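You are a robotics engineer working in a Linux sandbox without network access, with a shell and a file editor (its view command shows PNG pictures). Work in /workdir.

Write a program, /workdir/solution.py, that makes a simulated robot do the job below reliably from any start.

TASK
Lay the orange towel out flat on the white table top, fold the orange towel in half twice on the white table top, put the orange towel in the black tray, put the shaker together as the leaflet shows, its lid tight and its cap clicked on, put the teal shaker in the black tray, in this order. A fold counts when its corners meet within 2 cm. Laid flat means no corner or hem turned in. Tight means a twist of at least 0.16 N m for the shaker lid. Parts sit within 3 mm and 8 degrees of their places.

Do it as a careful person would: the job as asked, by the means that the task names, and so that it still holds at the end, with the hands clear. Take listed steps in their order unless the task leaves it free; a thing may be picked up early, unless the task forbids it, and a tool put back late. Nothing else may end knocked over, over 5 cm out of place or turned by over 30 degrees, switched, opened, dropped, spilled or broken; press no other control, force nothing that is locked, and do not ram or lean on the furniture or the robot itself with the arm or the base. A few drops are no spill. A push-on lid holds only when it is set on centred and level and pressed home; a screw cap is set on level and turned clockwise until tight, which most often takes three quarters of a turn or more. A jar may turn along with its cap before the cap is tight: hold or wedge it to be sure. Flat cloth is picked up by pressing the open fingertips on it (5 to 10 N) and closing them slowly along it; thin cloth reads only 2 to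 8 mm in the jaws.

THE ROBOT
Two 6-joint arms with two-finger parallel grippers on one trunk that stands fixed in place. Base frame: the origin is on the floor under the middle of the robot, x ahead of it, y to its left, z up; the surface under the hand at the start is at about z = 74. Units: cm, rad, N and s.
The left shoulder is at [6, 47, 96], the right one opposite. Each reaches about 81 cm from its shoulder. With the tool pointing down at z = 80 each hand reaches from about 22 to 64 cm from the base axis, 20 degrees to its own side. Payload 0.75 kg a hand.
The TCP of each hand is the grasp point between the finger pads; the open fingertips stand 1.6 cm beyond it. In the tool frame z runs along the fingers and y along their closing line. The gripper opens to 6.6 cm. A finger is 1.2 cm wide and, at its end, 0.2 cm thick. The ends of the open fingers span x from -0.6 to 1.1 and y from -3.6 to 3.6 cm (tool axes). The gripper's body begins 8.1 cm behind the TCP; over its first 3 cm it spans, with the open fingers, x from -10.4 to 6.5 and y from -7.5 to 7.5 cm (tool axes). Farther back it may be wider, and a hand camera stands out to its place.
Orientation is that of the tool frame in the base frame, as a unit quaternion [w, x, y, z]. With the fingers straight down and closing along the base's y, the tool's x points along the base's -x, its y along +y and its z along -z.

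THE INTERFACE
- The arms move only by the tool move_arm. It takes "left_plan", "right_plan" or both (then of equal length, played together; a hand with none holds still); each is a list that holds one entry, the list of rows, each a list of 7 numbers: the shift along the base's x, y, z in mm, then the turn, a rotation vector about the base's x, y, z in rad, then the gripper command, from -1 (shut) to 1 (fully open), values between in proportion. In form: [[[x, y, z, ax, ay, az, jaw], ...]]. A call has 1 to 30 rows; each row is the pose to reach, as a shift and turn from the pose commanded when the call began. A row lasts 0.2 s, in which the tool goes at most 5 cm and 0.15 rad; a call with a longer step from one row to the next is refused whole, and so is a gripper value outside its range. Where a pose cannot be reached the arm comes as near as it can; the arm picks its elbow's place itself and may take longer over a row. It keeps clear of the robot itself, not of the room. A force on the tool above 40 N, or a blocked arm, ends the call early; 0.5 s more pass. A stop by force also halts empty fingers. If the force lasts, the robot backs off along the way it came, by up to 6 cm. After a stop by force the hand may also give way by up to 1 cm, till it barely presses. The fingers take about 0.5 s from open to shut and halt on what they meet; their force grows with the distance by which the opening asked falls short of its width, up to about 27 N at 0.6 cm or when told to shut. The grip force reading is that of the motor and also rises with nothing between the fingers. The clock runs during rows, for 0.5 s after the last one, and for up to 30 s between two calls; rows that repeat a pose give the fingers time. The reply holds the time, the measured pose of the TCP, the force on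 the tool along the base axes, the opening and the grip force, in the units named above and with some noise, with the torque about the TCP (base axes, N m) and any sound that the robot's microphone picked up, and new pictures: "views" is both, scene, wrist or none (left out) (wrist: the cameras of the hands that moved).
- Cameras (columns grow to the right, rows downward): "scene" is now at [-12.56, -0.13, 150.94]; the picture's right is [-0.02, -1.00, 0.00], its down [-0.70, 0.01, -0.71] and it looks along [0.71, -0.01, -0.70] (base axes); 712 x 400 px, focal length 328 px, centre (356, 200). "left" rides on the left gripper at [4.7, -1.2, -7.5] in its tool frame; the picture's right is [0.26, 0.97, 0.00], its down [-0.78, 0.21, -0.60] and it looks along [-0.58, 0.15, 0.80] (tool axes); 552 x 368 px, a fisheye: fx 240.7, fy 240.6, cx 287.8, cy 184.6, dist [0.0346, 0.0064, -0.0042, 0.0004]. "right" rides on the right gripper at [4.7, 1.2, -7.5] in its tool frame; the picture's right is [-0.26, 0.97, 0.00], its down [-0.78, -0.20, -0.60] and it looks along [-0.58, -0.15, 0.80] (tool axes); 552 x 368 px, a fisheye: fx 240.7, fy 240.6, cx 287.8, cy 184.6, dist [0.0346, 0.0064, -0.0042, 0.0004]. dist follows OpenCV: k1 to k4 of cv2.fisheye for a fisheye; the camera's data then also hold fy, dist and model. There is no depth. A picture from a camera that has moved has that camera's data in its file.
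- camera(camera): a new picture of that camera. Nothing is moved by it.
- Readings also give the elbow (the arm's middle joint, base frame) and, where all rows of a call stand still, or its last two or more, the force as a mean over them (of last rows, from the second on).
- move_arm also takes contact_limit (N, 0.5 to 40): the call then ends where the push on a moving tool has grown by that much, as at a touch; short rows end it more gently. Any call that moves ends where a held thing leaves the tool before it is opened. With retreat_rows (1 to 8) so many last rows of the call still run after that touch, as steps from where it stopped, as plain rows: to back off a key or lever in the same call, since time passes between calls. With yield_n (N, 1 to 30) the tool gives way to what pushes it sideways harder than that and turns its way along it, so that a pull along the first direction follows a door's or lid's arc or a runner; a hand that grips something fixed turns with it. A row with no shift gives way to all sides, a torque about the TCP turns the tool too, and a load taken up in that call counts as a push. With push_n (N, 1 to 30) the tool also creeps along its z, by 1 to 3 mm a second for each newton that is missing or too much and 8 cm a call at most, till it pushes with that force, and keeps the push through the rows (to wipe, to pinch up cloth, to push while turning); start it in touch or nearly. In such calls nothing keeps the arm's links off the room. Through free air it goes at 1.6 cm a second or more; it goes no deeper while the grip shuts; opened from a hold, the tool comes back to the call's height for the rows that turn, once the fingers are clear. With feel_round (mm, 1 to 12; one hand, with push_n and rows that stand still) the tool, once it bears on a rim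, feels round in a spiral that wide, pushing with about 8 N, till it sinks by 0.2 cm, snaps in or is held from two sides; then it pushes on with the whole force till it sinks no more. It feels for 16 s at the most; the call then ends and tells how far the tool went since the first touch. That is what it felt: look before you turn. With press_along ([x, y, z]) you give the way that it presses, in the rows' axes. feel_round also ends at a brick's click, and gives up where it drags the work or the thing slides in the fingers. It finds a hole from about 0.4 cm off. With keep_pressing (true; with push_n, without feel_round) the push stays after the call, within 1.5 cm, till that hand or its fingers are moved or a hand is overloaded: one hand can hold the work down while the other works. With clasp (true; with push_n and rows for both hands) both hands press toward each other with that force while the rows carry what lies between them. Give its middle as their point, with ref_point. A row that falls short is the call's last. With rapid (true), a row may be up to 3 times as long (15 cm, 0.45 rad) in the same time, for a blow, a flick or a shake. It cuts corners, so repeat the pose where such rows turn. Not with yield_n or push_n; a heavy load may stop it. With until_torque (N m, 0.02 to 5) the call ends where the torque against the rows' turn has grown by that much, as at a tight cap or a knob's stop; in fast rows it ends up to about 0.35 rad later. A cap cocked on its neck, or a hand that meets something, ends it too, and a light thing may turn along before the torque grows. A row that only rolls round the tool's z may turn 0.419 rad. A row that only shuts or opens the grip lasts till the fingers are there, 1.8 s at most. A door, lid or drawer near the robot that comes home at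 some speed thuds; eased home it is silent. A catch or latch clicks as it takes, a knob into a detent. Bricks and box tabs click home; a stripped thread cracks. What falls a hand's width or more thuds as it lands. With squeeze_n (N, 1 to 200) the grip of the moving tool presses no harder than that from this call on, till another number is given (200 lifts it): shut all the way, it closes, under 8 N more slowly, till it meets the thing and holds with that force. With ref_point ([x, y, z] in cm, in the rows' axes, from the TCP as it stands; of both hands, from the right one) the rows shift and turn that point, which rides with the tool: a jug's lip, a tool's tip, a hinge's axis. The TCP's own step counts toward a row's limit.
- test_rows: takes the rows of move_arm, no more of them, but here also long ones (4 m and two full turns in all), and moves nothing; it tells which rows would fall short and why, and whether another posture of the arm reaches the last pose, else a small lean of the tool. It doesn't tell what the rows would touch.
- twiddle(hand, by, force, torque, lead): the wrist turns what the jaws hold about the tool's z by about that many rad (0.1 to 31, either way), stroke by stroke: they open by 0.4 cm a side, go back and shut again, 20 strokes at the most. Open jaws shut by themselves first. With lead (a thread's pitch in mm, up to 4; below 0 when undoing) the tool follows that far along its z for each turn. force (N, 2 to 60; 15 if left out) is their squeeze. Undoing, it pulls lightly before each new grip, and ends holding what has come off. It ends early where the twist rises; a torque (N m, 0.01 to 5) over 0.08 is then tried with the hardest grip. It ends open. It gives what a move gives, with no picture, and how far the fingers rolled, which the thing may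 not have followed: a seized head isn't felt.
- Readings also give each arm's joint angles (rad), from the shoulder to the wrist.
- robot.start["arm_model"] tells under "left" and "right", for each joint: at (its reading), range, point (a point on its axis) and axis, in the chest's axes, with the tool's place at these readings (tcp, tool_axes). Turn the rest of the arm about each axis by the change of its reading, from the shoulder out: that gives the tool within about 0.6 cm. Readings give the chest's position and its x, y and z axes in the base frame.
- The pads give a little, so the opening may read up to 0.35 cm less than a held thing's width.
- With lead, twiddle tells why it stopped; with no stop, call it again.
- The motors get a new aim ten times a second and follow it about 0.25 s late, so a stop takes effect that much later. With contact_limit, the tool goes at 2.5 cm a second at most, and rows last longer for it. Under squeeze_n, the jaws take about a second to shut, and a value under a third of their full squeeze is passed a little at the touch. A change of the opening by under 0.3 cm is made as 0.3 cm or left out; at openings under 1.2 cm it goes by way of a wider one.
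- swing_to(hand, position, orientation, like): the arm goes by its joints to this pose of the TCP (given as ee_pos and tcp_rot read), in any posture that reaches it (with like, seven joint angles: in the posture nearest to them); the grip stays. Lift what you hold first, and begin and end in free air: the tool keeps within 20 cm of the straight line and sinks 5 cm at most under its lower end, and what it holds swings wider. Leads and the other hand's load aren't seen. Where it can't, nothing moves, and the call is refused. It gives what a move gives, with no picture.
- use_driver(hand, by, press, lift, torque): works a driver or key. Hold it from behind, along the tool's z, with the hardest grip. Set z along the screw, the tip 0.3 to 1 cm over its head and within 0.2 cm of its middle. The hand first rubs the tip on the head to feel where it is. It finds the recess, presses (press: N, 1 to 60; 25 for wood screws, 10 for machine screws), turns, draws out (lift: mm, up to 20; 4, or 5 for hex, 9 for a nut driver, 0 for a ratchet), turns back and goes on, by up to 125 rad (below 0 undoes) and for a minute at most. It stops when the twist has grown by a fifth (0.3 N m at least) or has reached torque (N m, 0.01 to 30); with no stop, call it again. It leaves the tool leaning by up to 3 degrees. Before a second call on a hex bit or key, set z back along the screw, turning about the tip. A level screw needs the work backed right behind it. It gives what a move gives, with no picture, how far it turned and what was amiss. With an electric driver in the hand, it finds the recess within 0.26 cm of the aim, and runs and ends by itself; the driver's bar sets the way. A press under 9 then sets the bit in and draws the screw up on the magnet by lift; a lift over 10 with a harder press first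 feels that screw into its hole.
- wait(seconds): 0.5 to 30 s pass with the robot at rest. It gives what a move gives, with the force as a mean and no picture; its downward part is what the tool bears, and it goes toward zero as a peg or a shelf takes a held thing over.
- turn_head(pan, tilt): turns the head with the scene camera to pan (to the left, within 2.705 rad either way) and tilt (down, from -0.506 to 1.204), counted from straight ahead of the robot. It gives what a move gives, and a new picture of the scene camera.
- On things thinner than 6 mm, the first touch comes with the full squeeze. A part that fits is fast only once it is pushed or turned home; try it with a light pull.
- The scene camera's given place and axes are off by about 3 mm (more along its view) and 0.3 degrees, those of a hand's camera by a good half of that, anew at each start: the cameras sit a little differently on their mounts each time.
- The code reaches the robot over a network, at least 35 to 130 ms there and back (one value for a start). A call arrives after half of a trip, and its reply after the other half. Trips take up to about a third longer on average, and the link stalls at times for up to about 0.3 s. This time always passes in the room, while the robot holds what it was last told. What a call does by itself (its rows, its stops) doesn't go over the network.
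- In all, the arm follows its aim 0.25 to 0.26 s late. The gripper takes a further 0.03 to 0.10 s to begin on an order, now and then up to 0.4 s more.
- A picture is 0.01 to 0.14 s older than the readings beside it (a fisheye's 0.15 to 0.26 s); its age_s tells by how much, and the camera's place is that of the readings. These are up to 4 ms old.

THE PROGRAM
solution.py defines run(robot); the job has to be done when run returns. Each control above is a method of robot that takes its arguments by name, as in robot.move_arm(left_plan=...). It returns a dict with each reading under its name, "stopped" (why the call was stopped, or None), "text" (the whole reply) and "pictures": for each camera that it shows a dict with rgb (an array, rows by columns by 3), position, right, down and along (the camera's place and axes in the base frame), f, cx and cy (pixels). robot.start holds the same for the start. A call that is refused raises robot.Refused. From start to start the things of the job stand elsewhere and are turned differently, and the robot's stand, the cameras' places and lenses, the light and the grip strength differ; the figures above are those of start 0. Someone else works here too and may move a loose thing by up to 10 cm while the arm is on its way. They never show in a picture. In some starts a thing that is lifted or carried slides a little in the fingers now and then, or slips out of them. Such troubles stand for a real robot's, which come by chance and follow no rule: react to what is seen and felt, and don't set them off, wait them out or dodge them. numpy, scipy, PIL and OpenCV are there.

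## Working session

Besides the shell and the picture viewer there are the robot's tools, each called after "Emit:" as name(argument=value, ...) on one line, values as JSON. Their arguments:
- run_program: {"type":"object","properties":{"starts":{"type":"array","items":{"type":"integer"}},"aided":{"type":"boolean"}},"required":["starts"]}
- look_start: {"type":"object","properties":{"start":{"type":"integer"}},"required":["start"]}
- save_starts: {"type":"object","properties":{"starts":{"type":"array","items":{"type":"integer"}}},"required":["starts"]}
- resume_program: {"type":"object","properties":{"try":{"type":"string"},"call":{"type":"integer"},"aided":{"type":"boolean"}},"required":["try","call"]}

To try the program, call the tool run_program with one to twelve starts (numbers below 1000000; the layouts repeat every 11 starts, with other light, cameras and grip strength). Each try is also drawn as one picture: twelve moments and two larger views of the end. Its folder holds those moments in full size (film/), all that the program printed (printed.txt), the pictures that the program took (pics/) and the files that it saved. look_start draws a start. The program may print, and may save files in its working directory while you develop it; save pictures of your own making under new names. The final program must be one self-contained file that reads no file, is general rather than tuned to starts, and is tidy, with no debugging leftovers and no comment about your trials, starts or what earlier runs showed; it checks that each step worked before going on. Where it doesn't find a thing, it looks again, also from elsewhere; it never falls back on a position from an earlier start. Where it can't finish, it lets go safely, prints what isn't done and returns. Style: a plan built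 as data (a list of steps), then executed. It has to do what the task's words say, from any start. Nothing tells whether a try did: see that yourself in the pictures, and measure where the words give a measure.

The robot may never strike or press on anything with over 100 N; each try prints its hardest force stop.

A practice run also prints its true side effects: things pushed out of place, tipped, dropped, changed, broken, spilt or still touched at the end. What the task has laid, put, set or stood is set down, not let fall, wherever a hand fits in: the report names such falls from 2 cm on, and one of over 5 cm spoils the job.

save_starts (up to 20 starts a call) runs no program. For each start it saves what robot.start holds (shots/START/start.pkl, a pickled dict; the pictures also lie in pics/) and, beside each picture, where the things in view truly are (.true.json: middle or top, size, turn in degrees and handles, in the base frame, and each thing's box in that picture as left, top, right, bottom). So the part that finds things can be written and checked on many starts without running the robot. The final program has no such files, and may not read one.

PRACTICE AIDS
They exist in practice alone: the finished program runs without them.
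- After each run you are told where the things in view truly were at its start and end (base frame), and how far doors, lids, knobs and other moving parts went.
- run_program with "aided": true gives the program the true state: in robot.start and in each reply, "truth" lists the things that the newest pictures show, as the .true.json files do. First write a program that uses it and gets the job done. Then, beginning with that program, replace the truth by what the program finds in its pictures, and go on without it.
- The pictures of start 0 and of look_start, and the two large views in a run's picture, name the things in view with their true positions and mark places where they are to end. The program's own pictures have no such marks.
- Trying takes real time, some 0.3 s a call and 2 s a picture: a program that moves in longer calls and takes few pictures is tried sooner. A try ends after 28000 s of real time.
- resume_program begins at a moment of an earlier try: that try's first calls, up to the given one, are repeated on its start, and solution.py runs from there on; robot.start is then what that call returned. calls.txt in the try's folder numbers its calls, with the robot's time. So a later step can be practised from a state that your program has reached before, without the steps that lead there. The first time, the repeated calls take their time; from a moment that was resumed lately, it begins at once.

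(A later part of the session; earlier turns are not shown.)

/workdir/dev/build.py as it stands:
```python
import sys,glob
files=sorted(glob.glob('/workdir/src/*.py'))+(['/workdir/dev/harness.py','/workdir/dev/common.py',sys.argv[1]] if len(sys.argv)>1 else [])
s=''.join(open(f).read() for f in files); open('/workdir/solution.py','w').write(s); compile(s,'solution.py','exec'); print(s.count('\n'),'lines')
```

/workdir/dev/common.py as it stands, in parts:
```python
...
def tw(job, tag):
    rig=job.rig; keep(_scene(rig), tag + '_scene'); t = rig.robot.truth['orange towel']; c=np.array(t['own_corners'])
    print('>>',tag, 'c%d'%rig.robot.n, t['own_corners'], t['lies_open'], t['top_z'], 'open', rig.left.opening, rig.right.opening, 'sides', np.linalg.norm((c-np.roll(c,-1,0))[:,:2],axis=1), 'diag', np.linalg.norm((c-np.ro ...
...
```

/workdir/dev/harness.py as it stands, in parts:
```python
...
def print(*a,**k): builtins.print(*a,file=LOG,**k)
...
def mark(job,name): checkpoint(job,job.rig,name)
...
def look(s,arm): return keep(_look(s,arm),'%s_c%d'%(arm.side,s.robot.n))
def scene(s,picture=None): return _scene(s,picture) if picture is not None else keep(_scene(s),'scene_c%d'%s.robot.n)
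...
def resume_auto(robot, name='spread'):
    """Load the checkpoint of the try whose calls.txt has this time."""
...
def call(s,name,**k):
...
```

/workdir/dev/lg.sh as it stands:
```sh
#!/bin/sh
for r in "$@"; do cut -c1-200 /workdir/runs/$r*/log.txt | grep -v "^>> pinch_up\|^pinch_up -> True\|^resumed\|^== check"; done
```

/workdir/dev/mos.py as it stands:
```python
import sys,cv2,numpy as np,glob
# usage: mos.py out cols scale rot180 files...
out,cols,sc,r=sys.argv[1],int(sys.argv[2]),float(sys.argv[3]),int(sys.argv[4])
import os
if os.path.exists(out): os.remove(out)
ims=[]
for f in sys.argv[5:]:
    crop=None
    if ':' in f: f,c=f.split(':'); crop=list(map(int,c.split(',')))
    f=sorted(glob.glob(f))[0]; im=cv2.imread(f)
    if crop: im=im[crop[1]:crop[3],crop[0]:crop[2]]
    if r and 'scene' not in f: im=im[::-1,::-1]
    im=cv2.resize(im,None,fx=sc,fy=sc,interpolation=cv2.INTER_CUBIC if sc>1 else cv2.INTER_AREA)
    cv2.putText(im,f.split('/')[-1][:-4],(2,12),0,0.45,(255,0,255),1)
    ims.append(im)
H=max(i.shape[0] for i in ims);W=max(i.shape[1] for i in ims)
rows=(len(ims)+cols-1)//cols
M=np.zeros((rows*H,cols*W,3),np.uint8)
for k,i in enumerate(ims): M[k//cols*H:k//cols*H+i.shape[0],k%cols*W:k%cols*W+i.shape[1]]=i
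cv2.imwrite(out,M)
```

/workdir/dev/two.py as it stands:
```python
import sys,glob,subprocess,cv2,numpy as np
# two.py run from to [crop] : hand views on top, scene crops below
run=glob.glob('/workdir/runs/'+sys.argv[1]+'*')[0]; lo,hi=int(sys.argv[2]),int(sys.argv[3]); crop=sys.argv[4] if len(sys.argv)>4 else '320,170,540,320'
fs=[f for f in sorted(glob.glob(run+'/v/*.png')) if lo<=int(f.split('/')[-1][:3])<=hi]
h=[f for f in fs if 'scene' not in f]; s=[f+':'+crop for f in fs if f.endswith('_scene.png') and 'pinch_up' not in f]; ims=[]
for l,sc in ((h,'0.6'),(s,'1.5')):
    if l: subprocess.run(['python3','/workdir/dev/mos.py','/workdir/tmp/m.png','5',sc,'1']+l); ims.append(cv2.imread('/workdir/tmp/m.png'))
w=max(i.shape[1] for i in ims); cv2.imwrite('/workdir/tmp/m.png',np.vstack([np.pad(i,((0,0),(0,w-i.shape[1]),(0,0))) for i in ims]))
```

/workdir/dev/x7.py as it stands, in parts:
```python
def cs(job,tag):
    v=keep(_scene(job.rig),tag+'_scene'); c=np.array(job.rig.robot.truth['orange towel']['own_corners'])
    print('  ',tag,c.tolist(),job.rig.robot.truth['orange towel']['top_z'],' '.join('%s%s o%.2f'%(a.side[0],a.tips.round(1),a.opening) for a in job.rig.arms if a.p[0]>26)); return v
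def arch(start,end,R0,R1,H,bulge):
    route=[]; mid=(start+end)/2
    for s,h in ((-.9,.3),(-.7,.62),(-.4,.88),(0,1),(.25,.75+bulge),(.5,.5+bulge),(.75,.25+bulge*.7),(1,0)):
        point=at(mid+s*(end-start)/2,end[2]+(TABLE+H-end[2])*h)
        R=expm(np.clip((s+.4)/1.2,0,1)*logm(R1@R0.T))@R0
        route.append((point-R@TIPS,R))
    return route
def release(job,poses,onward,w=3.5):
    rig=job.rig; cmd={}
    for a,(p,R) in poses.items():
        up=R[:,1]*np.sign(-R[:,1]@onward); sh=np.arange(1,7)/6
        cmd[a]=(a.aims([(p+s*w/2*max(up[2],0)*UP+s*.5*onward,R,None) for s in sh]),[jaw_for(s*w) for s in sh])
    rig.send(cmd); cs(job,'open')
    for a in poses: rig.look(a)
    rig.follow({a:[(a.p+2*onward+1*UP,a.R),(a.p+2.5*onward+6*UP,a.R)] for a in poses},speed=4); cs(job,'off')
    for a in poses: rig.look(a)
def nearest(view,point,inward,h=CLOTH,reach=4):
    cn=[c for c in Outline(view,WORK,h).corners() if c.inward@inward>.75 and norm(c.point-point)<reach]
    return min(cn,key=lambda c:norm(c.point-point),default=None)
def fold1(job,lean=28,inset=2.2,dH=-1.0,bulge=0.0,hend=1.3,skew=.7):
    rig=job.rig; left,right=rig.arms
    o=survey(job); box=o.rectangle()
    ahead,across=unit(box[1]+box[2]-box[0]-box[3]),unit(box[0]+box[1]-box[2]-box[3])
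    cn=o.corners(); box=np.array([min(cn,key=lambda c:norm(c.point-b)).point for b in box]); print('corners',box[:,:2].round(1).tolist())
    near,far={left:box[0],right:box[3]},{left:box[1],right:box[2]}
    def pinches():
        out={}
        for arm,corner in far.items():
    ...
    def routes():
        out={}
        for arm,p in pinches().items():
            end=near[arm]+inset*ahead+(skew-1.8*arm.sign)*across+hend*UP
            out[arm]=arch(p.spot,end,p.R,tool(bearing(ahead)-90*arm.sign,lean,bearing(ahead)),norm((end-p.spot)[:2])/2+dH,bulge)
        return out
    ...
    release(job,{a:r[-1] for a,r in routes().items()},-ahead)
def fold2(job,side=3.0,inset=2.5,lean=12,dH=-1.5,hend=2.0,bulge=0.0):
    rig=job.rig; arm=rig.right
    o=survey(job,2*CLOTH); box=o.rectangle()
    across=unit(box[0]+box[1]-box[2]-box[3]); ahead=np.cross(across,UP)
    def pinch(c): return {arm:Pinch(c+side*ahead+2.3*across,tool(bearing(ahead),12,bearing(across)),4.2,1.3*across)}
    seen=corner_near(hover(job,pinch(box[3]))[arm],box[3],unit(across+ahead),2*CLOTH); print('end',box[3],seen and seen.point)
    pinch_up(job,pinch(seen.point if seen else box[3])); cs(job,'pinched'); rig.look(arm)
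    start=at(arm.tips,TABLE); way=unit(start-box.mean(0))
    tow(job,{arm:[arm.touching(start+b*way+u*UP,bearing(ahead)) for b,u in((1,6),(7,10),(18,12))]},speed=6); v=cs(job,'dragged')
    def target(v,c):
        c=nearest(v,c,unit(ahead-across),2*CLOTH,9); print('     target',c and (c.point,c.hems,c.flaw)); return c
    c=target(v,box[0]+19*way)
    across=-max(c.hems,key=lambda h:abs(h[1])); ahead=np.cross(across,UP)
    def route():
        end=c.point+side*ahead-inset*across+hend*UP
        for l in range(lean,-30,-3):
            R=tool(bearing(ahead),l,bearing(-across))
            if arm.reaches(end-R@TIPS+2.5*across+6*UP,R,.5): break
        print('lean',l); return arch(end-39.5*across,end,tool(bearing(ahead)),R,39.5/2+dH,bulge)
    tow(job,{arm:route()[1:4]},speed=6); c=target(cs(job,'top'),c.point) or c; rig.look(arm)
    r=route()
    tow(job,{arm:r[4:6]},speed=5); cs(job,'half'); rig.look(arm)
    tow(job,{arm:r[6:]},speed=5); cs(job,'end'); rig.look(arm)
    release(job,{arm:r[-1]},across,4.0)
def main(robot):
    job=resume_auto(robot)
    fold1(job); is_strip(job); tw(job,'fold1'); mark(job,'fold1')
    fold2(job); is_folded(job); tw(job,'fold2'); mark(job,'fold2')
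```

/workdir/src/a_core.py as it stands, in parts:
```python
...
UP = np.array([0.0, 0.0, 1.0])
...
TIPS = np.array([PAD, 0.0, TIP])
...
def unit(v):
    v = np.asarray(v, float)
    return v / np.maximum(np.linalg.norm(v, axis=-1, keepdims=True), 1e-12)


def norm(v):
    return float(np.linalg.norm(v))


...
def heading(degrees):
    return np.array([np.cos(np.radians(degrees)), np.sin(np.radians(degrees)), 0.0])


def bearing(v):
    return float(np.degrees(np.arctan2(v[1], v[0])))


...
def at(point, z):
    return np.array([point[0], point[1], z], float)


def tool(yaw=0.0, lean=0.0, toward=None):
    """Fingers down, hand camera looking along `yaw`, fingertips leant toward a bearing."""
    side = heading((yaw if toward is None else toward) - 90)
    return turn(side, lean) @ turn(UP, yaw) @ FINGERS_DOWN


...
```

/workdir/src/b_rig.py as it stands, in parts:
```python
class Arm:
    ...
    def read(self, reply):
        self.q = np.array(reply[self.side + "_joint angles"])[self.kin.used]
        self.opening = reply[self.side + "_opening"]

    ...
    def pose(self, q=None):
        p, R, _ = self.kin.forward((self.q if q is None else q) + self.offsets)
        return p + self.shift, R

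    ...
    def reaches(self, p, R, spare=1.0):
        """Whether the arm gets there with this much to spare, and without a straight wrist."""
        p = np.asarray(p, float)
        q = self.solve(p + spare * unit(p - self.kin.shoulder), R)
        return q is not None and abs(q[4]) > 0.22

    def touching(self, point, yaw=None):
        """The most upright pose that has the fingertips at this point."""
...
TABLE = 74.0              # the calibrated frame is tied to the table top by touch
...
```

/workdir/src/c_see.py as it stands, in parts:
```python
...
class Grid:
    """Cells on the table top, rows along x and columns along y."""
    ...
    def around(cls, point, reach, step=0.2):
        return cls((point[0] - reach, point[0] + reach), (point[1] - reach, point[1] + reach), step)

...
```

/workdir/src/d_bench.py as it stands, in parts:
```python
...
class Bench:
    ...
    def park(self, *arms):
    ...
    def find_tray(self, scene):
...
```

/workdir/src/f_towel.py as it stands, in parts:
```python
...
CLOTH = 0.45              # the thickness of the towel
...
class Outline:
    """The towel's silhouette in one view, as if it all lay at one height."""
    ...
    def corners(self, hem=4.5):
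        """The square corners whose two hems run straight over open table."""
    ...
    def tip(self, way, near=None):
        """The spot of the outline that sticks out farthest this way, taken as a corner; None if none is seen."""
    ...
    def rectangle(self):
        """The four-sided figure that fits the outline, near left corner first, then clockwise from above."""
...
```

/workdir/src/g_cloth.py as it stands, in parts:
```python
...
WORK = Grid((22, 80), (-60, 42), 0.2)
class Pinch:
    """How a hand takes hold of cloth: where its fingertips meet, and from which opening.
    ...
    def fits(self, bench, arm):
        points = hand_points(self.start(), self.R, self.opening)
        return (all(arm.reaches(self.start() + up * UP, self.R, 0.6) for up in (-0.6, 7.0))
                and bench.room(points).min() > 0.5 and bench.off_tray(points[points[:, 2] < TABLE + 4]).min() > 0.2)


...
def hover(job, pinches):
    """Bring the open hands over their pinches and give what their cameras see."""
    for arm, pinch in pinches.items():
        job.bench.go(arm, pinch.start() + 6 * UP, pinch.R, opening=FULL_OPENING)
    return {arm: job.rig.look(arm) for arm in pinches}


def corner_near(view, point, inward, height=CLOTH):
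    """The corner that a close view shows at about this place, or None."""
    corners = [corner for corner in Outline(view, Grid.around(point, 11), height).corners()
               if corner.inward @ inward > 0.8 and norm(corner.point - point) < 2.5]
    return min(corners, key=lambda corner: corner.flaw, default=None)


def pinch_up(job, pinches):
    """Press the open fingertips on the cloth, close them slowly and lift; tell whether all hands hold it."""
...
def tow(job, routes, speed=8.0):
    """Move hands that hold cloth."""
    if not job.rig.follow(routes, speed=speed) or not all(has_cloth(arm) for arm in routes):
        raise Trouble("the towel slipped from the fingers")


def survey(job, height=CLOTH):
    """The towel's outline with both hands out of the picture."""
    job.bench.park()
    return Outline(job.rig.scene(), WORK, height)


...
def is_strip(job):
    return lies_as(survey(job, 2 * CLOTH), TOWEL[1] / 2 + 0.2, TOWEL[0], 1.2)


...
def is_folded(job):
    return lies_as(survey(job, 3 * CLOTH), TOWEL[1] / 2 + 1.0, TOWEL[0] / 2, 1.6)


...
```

View /workdir/tmp/m.png

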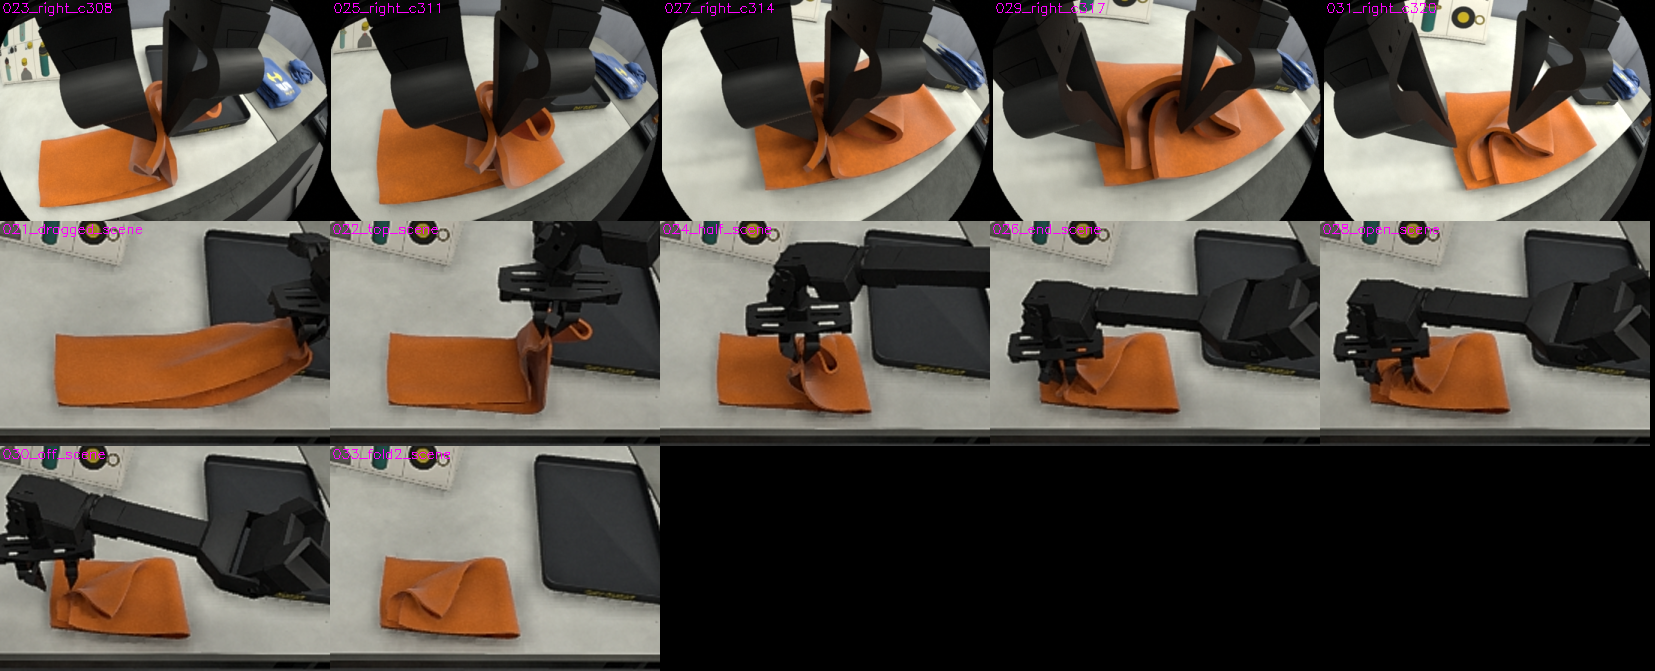

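```bash
cd /workdir
python3 - <<'E'
s=open('/workdir/dev/x7.py').read()
s=s.replace("skew=.7","skew=1.1").replace("end=near[arm]+inset*ahead+(skew-1.8*arm.sign)*across+hend*UP","end=near[arm]+inset*ahead+(skew+arm.sign*(norm(far[left]-far[right])-2.6-norm(near[left]-near[right]))/2)*across+hend*UP")
s=s.replace("side=3.0,inset=2.5,lean=12,dH=-1.5,hend=2.0,bulge=0.0","side=6.6,inset=1.8,lean=15,dH=-0.5,hend=2.2,bulge=0.08").replace("way=unit(start-box.mean(0))","way=-across")
s=s[:s.index('def main')]+'''def stow(job):
    rig,bench,arm=job.rig,job.bench,job.rig.right
    box=survey(job,3*CLOTH).rectangle(); bench.find_tray(rig.scene())
    across=unit(box[0]+box[1]-box[2]-box[3]); ahead=np.cross(across,UP)
    pin={arm:Pinch((box[2]+box[3])/2+2.8*across,tool(bearing(ahead),12,bearing(across)),6.0,1.6*across)}
    hover(job,pin); pinch_up(job,pin); cs(job,'pinched'); rig.look(arm)
    start=at(arm.tips,TABLE)
    tow(job,{arm:[arm.touching(start+o*across+u*UP,bearing(ahead)) for o,u in((1,8),(5,17),(7,27))]},speed=6); cs(job,'hung'); rig.look(arm)
    middle,along,length,_=bench.tray; spine=middle-(length/2-6.0)*heading(along)
    def over(places): return {arm:[arm.touching(spine+o*heading(along)+u*UP,along-90) for o,u in places]}
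    tow(job,over([(22,27)]),speed=8); rig.call('wait',seconds=1.5); cs(job,'over')
    tow(job,over([(21.5,22.5),(14,18)]),speed=6); cs(job,'touch'); rig.look(arm)
    tow(job,over([(5.5,10),(0,2.6)]),speed=6); cs(job,'down'); rig.look(arm)
    release(job,{arm:arm.pose()},-.3*heading(along),5.0)
def main(robot):
    job=resume_auto(robot)
    fold1(job); is_strip(job); tw(job,'fold1'); mark(job,'fold1')
    fold2(job); is_folded(job); tw(job,'fold2'); mark(job,'fold2')
    stow(job); job.bench.park(); tw(job,'stow')
'''
open('/workdir/dev/x7.py','w').write(s)
E
python3 dev/build.py dev/x7.py
```

```text
1896 lines
```

Emit:
resume_program(try="027_start0", call=262, aided=true)

```text
start 0: the program ran to its end; ended at 734 s after 96 calls; force stops 0; side effects: none; picture: runs/034_start0/film.png
truly, at the start (base frame, cm): orange towel middle [62.5, 12.7, 76.5], its own corners [[65.9, 21.6, 74.3], [59.9, 7.1, 74.3], [56.5, -2.1, 74.3], [67.2, 23.5, 74.3]], 24% lying open; white table top top [59.5, -9.0, 74.0], turned -90.0 degrees; black tray top [52.1, -42.5, 74.4], turned -99.0 degrees; teal shaker middle [49.6, 15.8, 81.5], turned -106.0 degrees; whisk ball middle [41.0, 9.6, 75.8], turned -88.0 degrees; yellow strainer middle [34.0, 34.8, 75.1], turned -79.0 degrees; carry ring middle [44.3, 30.1, 74.4], turned 16.0 degrees; shaker lid middle [54.9, 27.5, 76.3], turned 87.0 degrees; spout cap middle [35.7, 11.7, 74.8], turned 89.0 degrees; blue tap lever middle [42.7, 44.7, 74.8], turned -90.0 degrees; white tap lever middle [51.7, 44.7, 74.8], turned -90.0 degrees; orange seal cup middle [41.5, 51.8, 74.6], turned -90.0 degrees; coil spring middle [46.5, 51.7, 74.7], turned -90.0 degrees; screw bonnet middle [52.5, 50.8, 74.8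], turned 90.0 degrees
truly, at the end (base frame, cm): orange towel middle [47.2, -42.4, 75.7], its own corners [[59.4, -36.3, 74.7], [57.2, -37.5, 76.9], [58.1, -38.1, 75.9], [60.2, -38.4, 75.6]], 27% lying open; white table top top [59.5, -9.0, 74.0], turned -90.0 degrees; black tray top [52.1, -42.5, 74.4], turned -99.0 degrees; teal shaker middle [58.9, 34.7, 81.5], turned -94.0 degrees; whisk ball middle [33.7, 24.6, 75.8], turned -109.0 degrees; yellow strainer middle [34.0, 34.8, 75.1], turned -79.0 degrees; carry ring middle [44.3, 30.1, 74.4], turned 16.0 degrees; shaker lid middle [54.9, 27.5, 76.3], turned 87.0 degrees; spout cap middle [27.2, 27.2, 74.8], turned 81.0 degrees; orange seal cup middle [41.5, 57.3, 74.6], turned -90.0 degrees; orange seal cup middle [41.5, 51.8, 74.6], turned -90.0 degrees; blue tap lever middle [42.7, 44.7, 74.8], turned -90.0 degrees; folded blue t-shirt middle [44.5, -72.7, 79.2], turned -90.0 degrees; coil spring middle [46.5, 57.2, 74.7], turned -90.0 degrees; folded blue t-shirt middle [44.5, -73.2, 77.1], turned -89.0 degrees; folded blue t-shirt middle [44.5, -72.7, 75.0], turned -91.0 degrees
```

```bash
cd /workdir; dev/lg.sh 034 | grep -v "^     near\|^  *\["; python3 dev/two.py 034 21 60
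```

```text
corners [[29.2, 19.9], [57.6, 20.7], [58.4, -23.8], [28.7, -23.6]]
   pinched [[28.9, 20.6, 74.4], [29.9, -24.2, 74.3], [56.4, -23.0, 77.3], [55.9, 20.2, 77.8]] 77.8 l[56.2 18.7 76.7] o0.22 r[ 56.5 -21.6  76.5] o0.27
   top [[28.9, 20.6, 74.5], [29.9, -24.2, 74.3], [44.1, -22.8, 86.5], [43.3, 20.6, 86.5]] 86.9 l[43.8 19.3 85.3] o0.22 r[ 44.3 -21.4  85.4] o0.27
   end [[28.4, 20.5, 74.5], [29.9, -24.2, 74.3], [31.2, -22.8, 77.0], [30.9, 20.9, 76.7]] 77.0 l[31.8 19.7 75.6] o0.22 r[ 32.1 -21.3  75.5] o0.25
   open [[28.4, 20.7, 74.4], [29.8, -24.0, 74.3], [30.2, -22.4, 76.1], [30.0, 21.5, 75.3]] 76.1 l[31.4 20.3 76.2] o3.51 r[ 31.7 -21.7  76.2] o3.53
   off [[28.4, 20.7, 74.4], [29.8, -24.0, 74.3], [30.0, -22.5, 74.9], [30.0, 21.5, 75.3]] 76.0 l[28.8 20.4 82.2] o3.51 r[ 29.3 -21.5  82.5] o3.53
   box [[28.4, 21.1], [43.9, 21.3], [44.3, -23.5], [29.7, -23.5]] [15.51 44.8  14.61 44.61] misfit 0.67 area 683.3200000000002
>> fold1 c292 [[28.4, 20.7, 74.4], [29.8, -24.0, 74.3], [30.0, -22.5, 74.9], [30.0, 21.5, 75.3]] 0.52 76.0 open 3.51 3.53 sides [44.72  1.51 44.    1.79] diag [43.23 45.5 ]
end [ 29.69 -23.46  74.  ] [ 30.4  -23.46  74.  ]
   pinched [[28.3, 19.6, 74.5], [32.2, -24.4, 76.0], [31.6, -22.0, 79.2], [30.0, 20.3, 75.3]] 79.4 r[ 37.6 -21.1  77. ] o0.47
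   dragged [[28.7, -1.1, 74.4], [33.3, -42.6, 84.7], [32.1, -38.6, 88.1], [30.4, -0.3, 75.3]] 88.2 r[ 38.  -39.1  86.1] o0.47
     target (array([29.1 , -1.52, 74.  ]), array([[ 0.94,  0.35,  0.  ],
lean 12
   top [[29.0, -1.2, 74.5], [30.4, -28.3, 93.2], [28.2, -22.4, 94.2], [30.7, -0.5, 75.3]] 95.5 r[ 34.1 -23.6  93.3] o0.45
     target (array([29.29, -1.8 , 74.  ]), array([[ 0.93,  0.36,  0.  ],
lean 12
   half [[29.0, -1.2, 74.5], [30.1, -17.9, 86.4], [28.8, -12.9, 87.1], [30.7, -0.5, 75.3]] 88.4 r[ 35.  -13.9  86.1] o0.43
   end [[29.1, -0.4, 74.5], [30.2, -3.2, 78.0], [29.8, -2.4, 77.0], [30.8, 0.3, 75.3]] 78.7 r[36.  -4.3 76.4] o0.45
   open [[29.0, -0.4, 74.5], [29.0, -2.7, 76.2], [29.3, -2.2, 75.2], [30.7, 0.2, 75.3]] 77.7 r[35.6 -3.3 76.7] o4.01
   off [[29.0, -0.4, 74.5], [28.9, -2.8, 76.3], [29.3, -2.2, 75.2], [30.7, 0.2, 75.3]] 77.7 r[35.7 -0.5 82.8] o4.01
   box [[28.7, -0.1], [43.9, -0.4], [44.5, -22.2], [28.9, -23.2]] [15.2  21.74 15.66 23.11] misfit 0.57 area 352.0400000000001
>> fold2 c324 [[29.0, -0.4, 74.5], [28.9, -2.8, 76.3], [29.3, -2.2, 75.2], [30.7, 0.2, 75.3]] 0.27 77.7 open 3.51 4.01 sides [2.4  0.72 2.78 1.8 ] diag [1.82 3.5 ]
   pinched [[28.9, -1.5, 74.4], [29.0, -4.0, 76.2], [29.3, -3.3, 75.3], [30.6, -0.8, 75.3]] 80.2 r[ 37.2 -19.7  77.3] o0.95
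   hung [[30.0, -14.1, 80.1], [31.3, -9.8, 84.3], [31.4, -11.4, 82.8], [31.8, -11.4, 80.0]] 104.0 r[ 37.  -12.7 101.1] o0.94
   over [[60.7, -36.8, 79.7], [65.8, -38.3, 84.3], [63.9, -38.3, 82.6], [64.0, -38.3, 79.9]] 103.7 r[ 61.3 -44.2 100.9] o0.92
   touch [[60.7, -36.6, 74.7], [59.4, -38.0, 76.4], [59.8, -38.5, 75.8], [61.7, -38.8, 75.5]] 94.8 r[ 53.5 -43.1  92. ] o0.92
   down [[59.3, -36.3, 74.7], [57.1, -37.5, 76.9], [58.1, -38.1, 75.9], [60.1, -38.4, 75.6]] 79.6 r[ 39.5 -40.8  76.6] o0.90
   open [[59.4, -36.3, 74.7], [57.2, -37.5, 76.9], [58.1, -38.1, 75.9], [60.2, -38.4, 75.6]] 78.9 r[ 39.2 -40.8  76.6] o4.99
   off [[59.4, -36.3, 74.7], [57.2, -37.5, 76.9], [58.1, -38.1, 75.9], [60.2, -38.4, 75.6]] 78.9 r[ 38.5 -40.5  82.8] o4.99
>> stow c358 [[59.4, -36.3, 74.7], [57.2, -37.5, 76.9], [58.1, -38.1, 75.9], [60.2, -38.4, 75.6]] 0.27 78.9 open 3.51 4.99 sides [2.51 1.08 2.12 2.25] diag [2.22 3.13]
```

View /workdir/tmp/m.png

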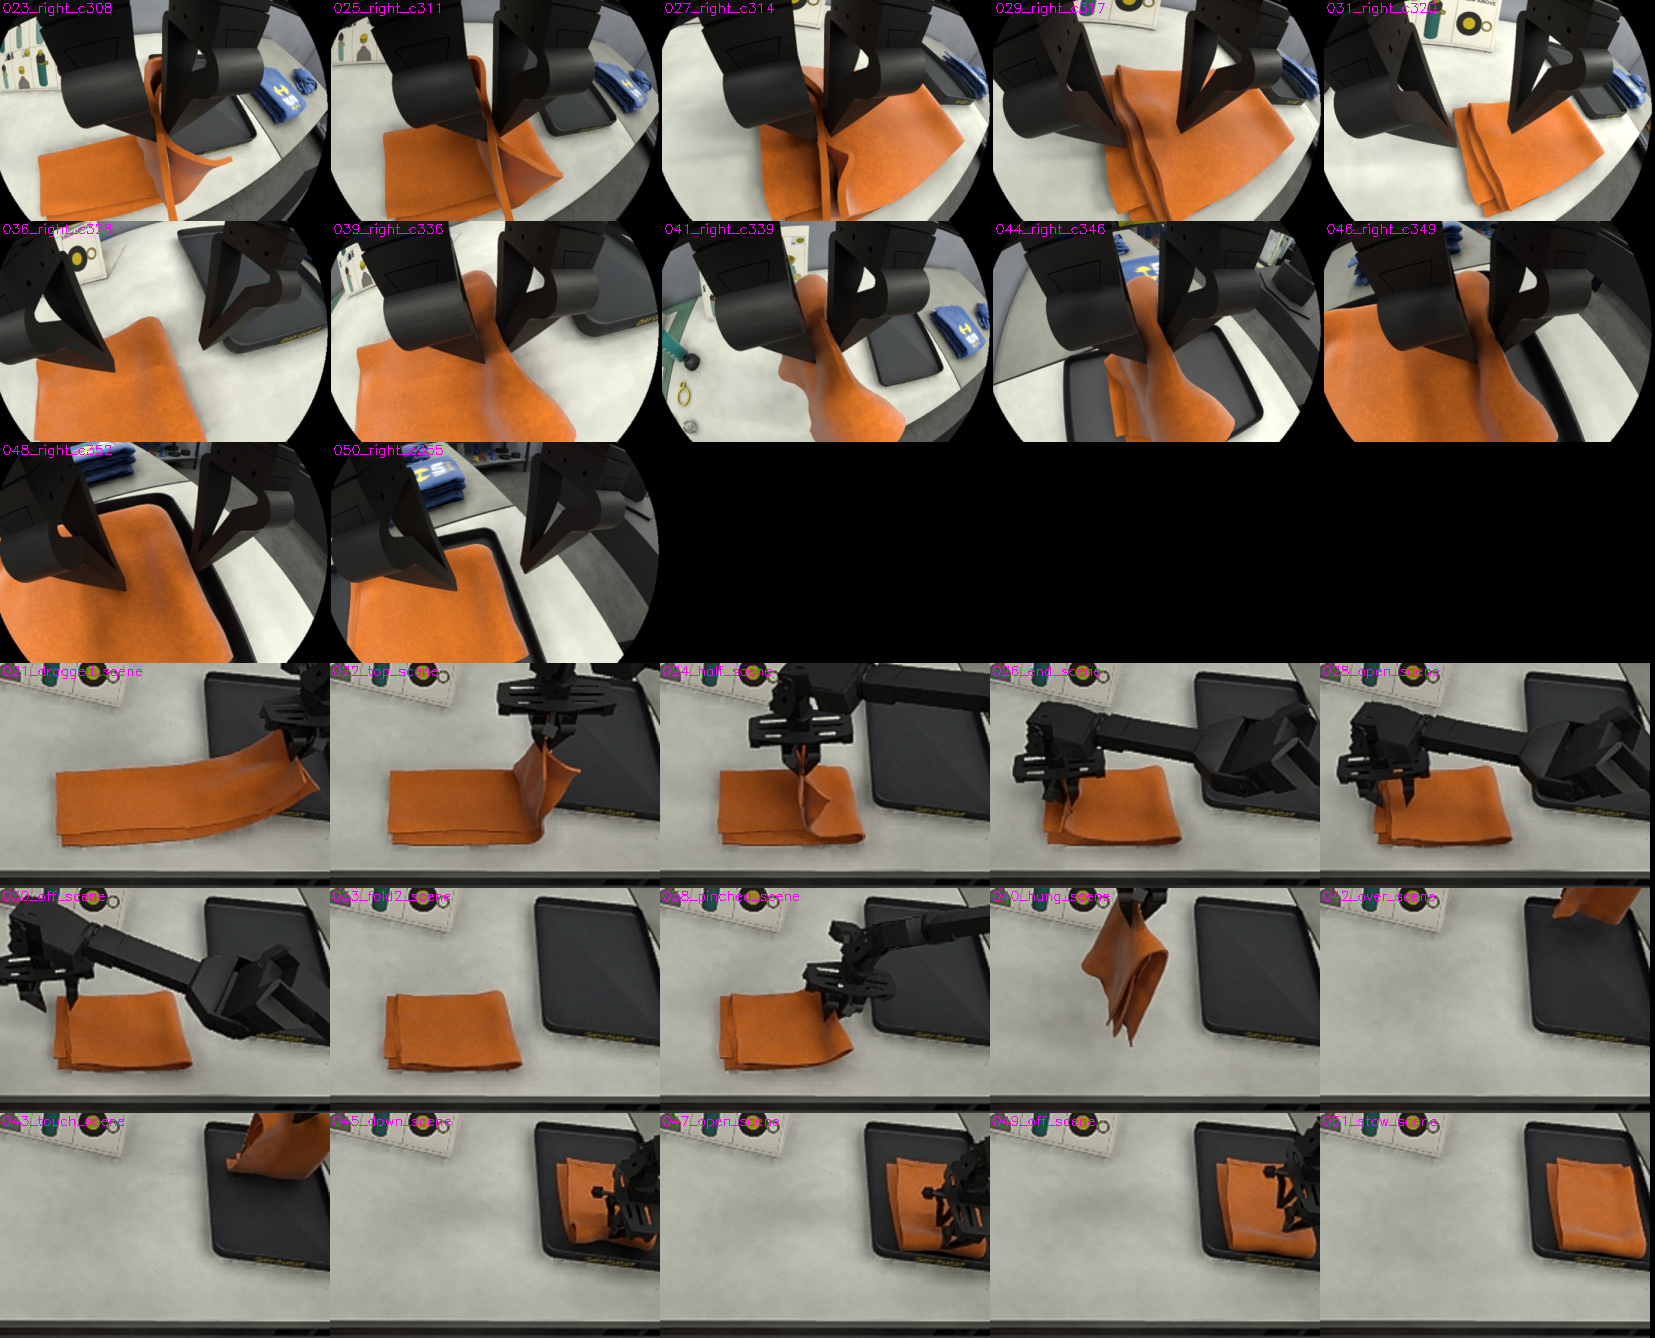

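```bash
cd /workdir
cp dev/x7.py dev/x7_old.py; python3 - <<'E'
s=open('/workdir/dev/x7.py').read()
a=s.index('def arch'); b=s.index('def release'); s=s[:a]+s[b:]
a=s.index('def fold1'); b=s.index('def stow')
s=s[:a]+'''class Flap:
    """The part of the towel that a hand turns over onto a corner; `reach` is the cloth from the fold to the fingers."""
    def __init__(self,arm,corner,onward,inward,aside,half,layers,lean):
        self.arm,self.corner,self.onward,self.inward,self.aside,self.half,self.layers=arm,corner,onward,inward,aside,half,layers
        self.reach=half-3.2; self.lean=lean; self.yaw=bearing(inward)
    def pose(self,along,up,lean=1.0):
        point=self.corner+self.aside*self.inward+(along-self.half)*self.onward+up*UP
        for l in range(int(lean*self.lean),-30,-3):
            R=tool(self.yaw,l,bearing(-self.onward))
            if self.arm.reaches(point-R@TIPS,R,2.5): break
        return point-R@TIPS,R
    def rising(self): r=self.reach; return [self.pose(a*r,u*r,0) for a,u in((-.75,.35),(-.55,.65),(-.3,.85),(0,.95))]
    def halfway(self): r=self.reach+1.2*self.layers; return [self.pose(.55*r,.6*r,.5)]
    def falling(self): r=self.reach; return [self.pose(.85*r,.3*r+.6*self.layers,.8),self.pose(r+SLACK[self.layers],.6+.8*self.layers)]
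    def excess(self,view):
        grid=Grid.around(self.corner-.5*self.half*self.onward,.5*self.half+9)
        K=Outline(view,grid,self.layers*CLOTH).tip(unit(self.onward-self.inward),self.corner)
        E=Outline(view,grid,2*self.layers*CLOTH).tip(unit(-self.onward-.5*self.inward),self.corner-self.half*self.onward)
        if K is None or E is None: print('     unseen',K,E); return 0.0
        self.corner=K.point; ex=(K.point-E.point)@self.onward-self.half
        print('     K',K.point[:2],round(K.flaw,2),'E',E.point[:2],round(E.flaw,2),'reach %.2f excess %.2f'%(self.reach,ex)); return ex
SLACK={1:.3,2:.3}
def turn_over(job,flaps,view_for):
    tow(job,{f.arm:f.rising() for f in flaps},speed=6); cs(job,'top')
    for f in flaps: f.excess(view_for(f.arm))
    for k in range(4):
        tow(job,{f.arm:f.halfway() for f in flaps},speed=5); cs(job,'half')
        ex=[f.excess(view_for(f.arm)) for f in flaps]
        if max(ex)<.15 or k==3: break
        for f,e in zip(flaps,ex): f.reach+=np.clip(.9*e,0,1.5)
    for f,e in zip(flaps,ex): f.reach+=e
    tow(job,{f.arm:f.falling() for f in flaps},speed=5); cs(job,'end')
    release(job,{f.arm:f.falling()[-1] for f in flaps},flaps[0].onward,3.0+.5*flaps[0].layers)
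def fold1(job,skew=1.0,half=14.5):
    rig=job.rig; left,right=rig.arms
    o=survey(job); box=o.rectangle()
    ahead,across=unit(box[1]+box[2]-box[0]-box[3]),unit(box[0]+box[1]-box[2]-box[3])
    cn=o.corners(); box=np.array([min(cn,key=lambda c:norm(c.point-b)).point for b in box]); print('corners',box[:,:2].round(1).tolist())
    near,far={left:box[0],right:box[3]},{left:box[1],right:box[2]}
    def pinches():
        out={}
        for arm,corner in far.items():
            for l in range(0,30,2):
                p=Pinch(corner-2.0*ahead-1.5*arm.sign*across,tool(bearing(ahead)-90*arm.sign,l,bearing(ahead)-90*arm.sign),3.6,-1.2*ahead)
                if p.fits(job.bench,arm): break
            out[arm]=p
        return out
    for arm,view in hover(job,pinches()).items():
        seen=corner_near(view,far[arm],unit(-ahead-arm.sign*across))
        if seen: far[arm]=seen.point
    pinch_up(job,pinches()); v=cs(job,'pinched')
    for arm in near:
        c=nearest(v,near[arm],unit(ahead-arm.sign*across))
        if c: near[arm]=c.point
    inset=(norm(near[left]-near[right])-norm(far[left]-far[right])+2.6)/2
    turn_over(job,[Flap(arm,near[arm],-ahead,-arm.sign*across,inset-arm.sign*skew,half,1,28) for arm in near],rig.look)
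def fold2(job,side=6.6,half=22.0):
    rig=job.rig; arm=rig.right
    o=survey(job,2*CLOTH); box=o.rectangle()
    across=unit(box[0]+box[1]-box[2]-box[3]); ahead=np.cross(across,UP)
    def pinch(c): return {arm:Pinch(c+side*ahead+2.3*across,tool(bearing(ahead),12,bearing(across)),4.2,1.3*across)}
    seen=corner_near(hover(job,pinch(box[3]))[arm],box[3],unit(across+ahead),2*CLOTH); print('end',box[3],seen and seen.point)
    pinch_up(job,pinch(seen.point if seen else box[3])); cs(job,'pinched'); rig.look(arm)
    start=at(arm.tips,TABLE)
    tow(job,{arm:[arm.touching(start-b*across+u*UP,bearing(ahead)) for b,u in((1,6),(7,10),(18,12))]},speed=6); v=cs(job,'dragged')
    c=Outline(v,WORK,2*CLOTH).tip(unit(across-ahead),box[0]-20*across)
    f=Flap(arm,c.point,across,ahead,side-.3,half,2,15)
    f.rising=lambda r=f.rising: r()[1:]
    turn_over(job,[f],lambda a:_scene(rig))
'''+s[b:]
open('/workdir/dev/x7.py','w').write(s)
E
python3 dev/build.py dev/x7.py
```

```text
1902 lines
```

Emit:
resume_program(try="027_start0", call=262, aided=true)

```text
start 0: the program ran to its end; ended at 671 s after 63 calls; force stops 0; side effects: guest towel is still touched; picture: runs/035_start0/film.png
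truly, at the start (base frame, cm): orange towel middle [62.5, 12.7, 76.5], its own corners [[65.9, 21.6, 74.3], [59.9, 7.1, 74.3], [56.5, -2.1, 74.3], [67.2, 23.5, 74.3]], 24% lying open; white table top top [59.5, -9.0, 74.0], turned -90.0 degrees; black tray top [52.1, -42.5, 74.4], turned -99.0 degrees; teal shaker middle [49.6, 15.8, 81.5], turned -106.0 degrees; whisk ball middle [41.0, 9.6, 75.8], turned -88.0 degrees; yellow strainer middle [34.0, 34.8, 75.1], turned -79.0 degrees; carry ring middle [44.3, 30.1, 74.4], turned 16.0 degrees; shaker lid middle [54.9, 27.5, 76.3], turned 87.0 degrees; spout cap middle [35.7, 11.7, 74.8], turned 89.0 degrees; blue tap lever middle [42.7, 44.7, 74.8], turned -90.0 degrees; white tap lever middle [51.7, 44.7, 74.8], turned -90.0 degrees; orange seal cup middle [41.5, 51.8, 74.6], turned -90.0 degrees; coil spring middle [46.5, 51.7, 74.7], turned -90.0 degrees; screw bonnet middle [52.5, 50.8, 74.8], turned 90.0 degrees
truly, at the end (base frame, cm): orange towel middle [37.5, -9.4, 75.2], its own corners [[29.6, 0.3, 74.3], [34.4, -6.7, 77.9], [30.4, 1.2, 75.8], [29.7, 0.9, 75.5]], 27% lying open; white table top top [59.5, -9.0, 74.0], turned -90.0 degrees; black tray top [52.1, -42.5, 74.4], turned -99.0 degrees; teal shaker middle [58.9, 34.7, 81.5], turned -94.0 degrees; whisk ball middle [33.7, 24.6, 75.8], turned -109.0 degrees; yellow strainer middle [34.0, 34.8, 75.1], turned -79.0 degrees; carry ring middle [44.3, 30.1, 74.4], turned 16.0 degrees; shaker lid middle [54.9, 27.5, 76.3], turned 87.0 degrees; spout cap middle [27.2, 27.2, 74.8], turned 81.0 degrees; orange seal cup middle [41.5, 57.3, 74.6], turned -90.0 degrees; orange seal cup middle [41.5, 51.8, 74.6], turned -90.0 degrees; blue tap lever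 middle [42.7, 44.7, 74.8], turned -90.0 degrees; shaker leaflet middle [77.0, 3.1, 87.3], turned -108.0 degrees; screw bonnet middle [52.5, 57.8, 74.8], turned 90.0 degrees; screw bonnet middle [52.5, 50.8, 74.8], turned 90.0 degrees; white tap lever middle [51.7, 44.7, 74.8], turned -90.0 degrees
<run_path>.Trouble: the right hand cannot reach [37.  2. 84.]
```

```bash
cd /workdir; dev/lg.sh 035 | grep -v "^   open\|^   over\|^   hung\|^   touch\|^   down"; python3 dev/two.py 035 5 16 240,170,490,320
```

```text
corners [[29.2, 19.9], [57.6, 20.7], [58.4, -23.8], [28.7, -23.6]]
   pinched [[30.5, 21.4, 74.4], [29.9, -23.5, 74.3], [56.5, -23.4, 78.0], [56.0, 20.4, 76.2]] 78.1 l[56.1 18.6 76.9] o0.32 r[ 56.7 -21.5  76.8] o0.27
   top [[29.6, 21.4, 74.4], [30.3, -23.3, 74.3], [44.6, -22.3, 86.3], [45.7, 21.9, 84.8]] 86.3 l[45.8 20.3 85.4] o0.32 r[ 44.6 -20.4  84.8] o0.27
     K [29.97 21.12] 0.14 E [48.37 17.92] 2.0 reach 11.30 excess 3.88
     K [ 30.67 -23.08] 0.38 E [ 47.72 -22.64] 0.52 reach 11.30 excess 2.55
   half [[29.6, 21.4, 74.4], [30.3, -23.3, 74.3], [37.6, -22.3, 83.5], [37.6, 22.0, 81.7]] 83.5 l[37.6 20.4 82.1] o0.31 r[ 38.  -20.3  81.7] o0.25
     K [30.03 21.12] 0.26 E [44.36 21.52] 0.47 reach 11.30 excess -0.17
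     K [ 30.67 -23.01] 0.31 E [ 45.02 -22.64] 0.41 reach 11.30 excess -0.16
   end [[29.5, 21.3, 74.5], [30.9, -23.3, 74.3], [32.4, -22.2, 77.4], [33.0, 22.1, 75.5]] 77.4 l[33.1 20.5 75.8] o0.31 r[ 33.5 -20.3  75.3] o0.25
   off [[29.5, 21.4, 74.4], [30.7, -23.2, 74.3], [30.6, -21.8, 74.9], [30.0, 21.9, 76.2]] 76.2 l[30.  21.1 82.2] o3.49 r[ 30.7 -20.6  82.5] o3.49
   box [[29.2, 22.1], [43.5, 22.0], [44.9, -22.3], [30.3, -22.8]] [14.24 44.31 14.65 44.91] misfit 0.92 area 654.4000000000001
>> fold1 c298 [[29.5, 21.4, 74.4], [30.7, -23.2, 74.3], [30.6, -21.8, 74.9], [30.0, 21.9, 76.2]] 0.53 76.2 open 3.49 3.49 sides [44.62  1.4  43.7   0.71] diag [43.21 45.11]
end [ 30.29 -22.82  74.  ] [ 31.04 -22.97  74.  ]
   pinched [[29.3, 20.4, 74.4], [32.5, -23.5, 76.0], [31.3, -21.8, 77.0], [29.8, 20.9, 76.1]] 79.0 r[ 38.  -20.   77.2] o0.49
   dragged [[29.9, 0.2, 74.3], [33.8, -41.8, 84.0], [31.8, -39.3, 85.8], [30.4, 0.7, 76.1]] 87.7 r[ 38.5 -38.1  86.1] o0.49
   top [[29.9, 0.2, 74.4], [34.1, -26.8, 90.6], [30.7, -23.0, 92.3], [30.4, 0.7, 76.1]] 93.5 r[ 37.2 -21.6  92. ] o0.49
     K [30.23  0.39] 0.87 E [ 30.85 -26.25] 0.76 reach 18.80 excess 4.65
   half [[29.9, 0.2, 74.4], [32.8, -14.7, 86.1], [30.0, -9.0, 86.6], [30.4, 0.7, 76.1]] 88.2 r[36.8 -9.9 86.5] o0.49
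     K [30.31  0.35] 0.81 E [ 30.6  -23.38] 0.72 reach 18.80 excess 1.74
   half [[29.9, 0.2, 74.4], [33.4, -14.0, 86.9], [30.1, -9.1, 87.9], [30.4, 0.8, 76.1]] 89.1 r[36.9 -8.9 87.6] o0.49
     K [30.19  0.33] 0.9 E [ 30.36 -21.54] 0.54 reach 20.30 excess -0.13
   end [[29.7, 0.3, 74.3], [34.8, -5.5, 79.2], [30.7, 1.2, 76.1], [30.1, 0.9, 75.9]] 79.2 r[36.8 -0.9 76.6] o0.50
Traceback (most recent call last):
  File "solution.py", line 1798, in run
    try: main(robot)
         ~~~~^^^^^^^
  File "solution.py", line 1901, in main
    fold2(job); is_folded(job); tw(job,'fold2'); mark(job,'fold2')
    ~~~~~^^^^^
  File "solution.py", line 1883, in fold2
    turn_over(job,[f],lambda a:_scene(rig))
    ~~~~~~~~~^^^^^^^^^^^^^^^^^^^^^^^^^^^^^^
  File "solution.py", line 1847, in turn_over
    release(job,{f.arm:f.falling()[-1] for f in flaps},flaps[0].onward,3.0+.5*flaps[0].layers)
    ~~~~~~~^^^^^^^^^^^^^^^^^^^^^^^^^^^^^^^^^^^^^^^^^^^^^^^^^^^^^^^^^^^^^^^^^^^^^^^^^^^^^^^^^^^
  File "solution.py", line 1810, in release
    rig.follow({a:[(a.p+2*onward+1*UP,a.R),(a.p+2.5*onward+6*UP,a.R)] for a in poses},speed=4); cs(job,'off')
    ~~~~~~~~~~^^^^^^^^^^^^^^^^^^^^^^^^^^^^^^^^^^^^^^^^^^^^^^^^^^^^^^^^^^^^^^^^^^^^^^^^^^^^^^^^
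  File "solution.py", line 353, in follow
    routes = {arm: arm.route(poses) for arm, poses in routes.items()}
                   ~~~~~~~~~^^^^^^^
  File "solution.py", line 251, in route
    raise Trouble(f"the {self.side} hand cannot reach {np.round(p)}")
<run_path>.Trouble: the right hand cannot reach [37.  2. 84.]
```

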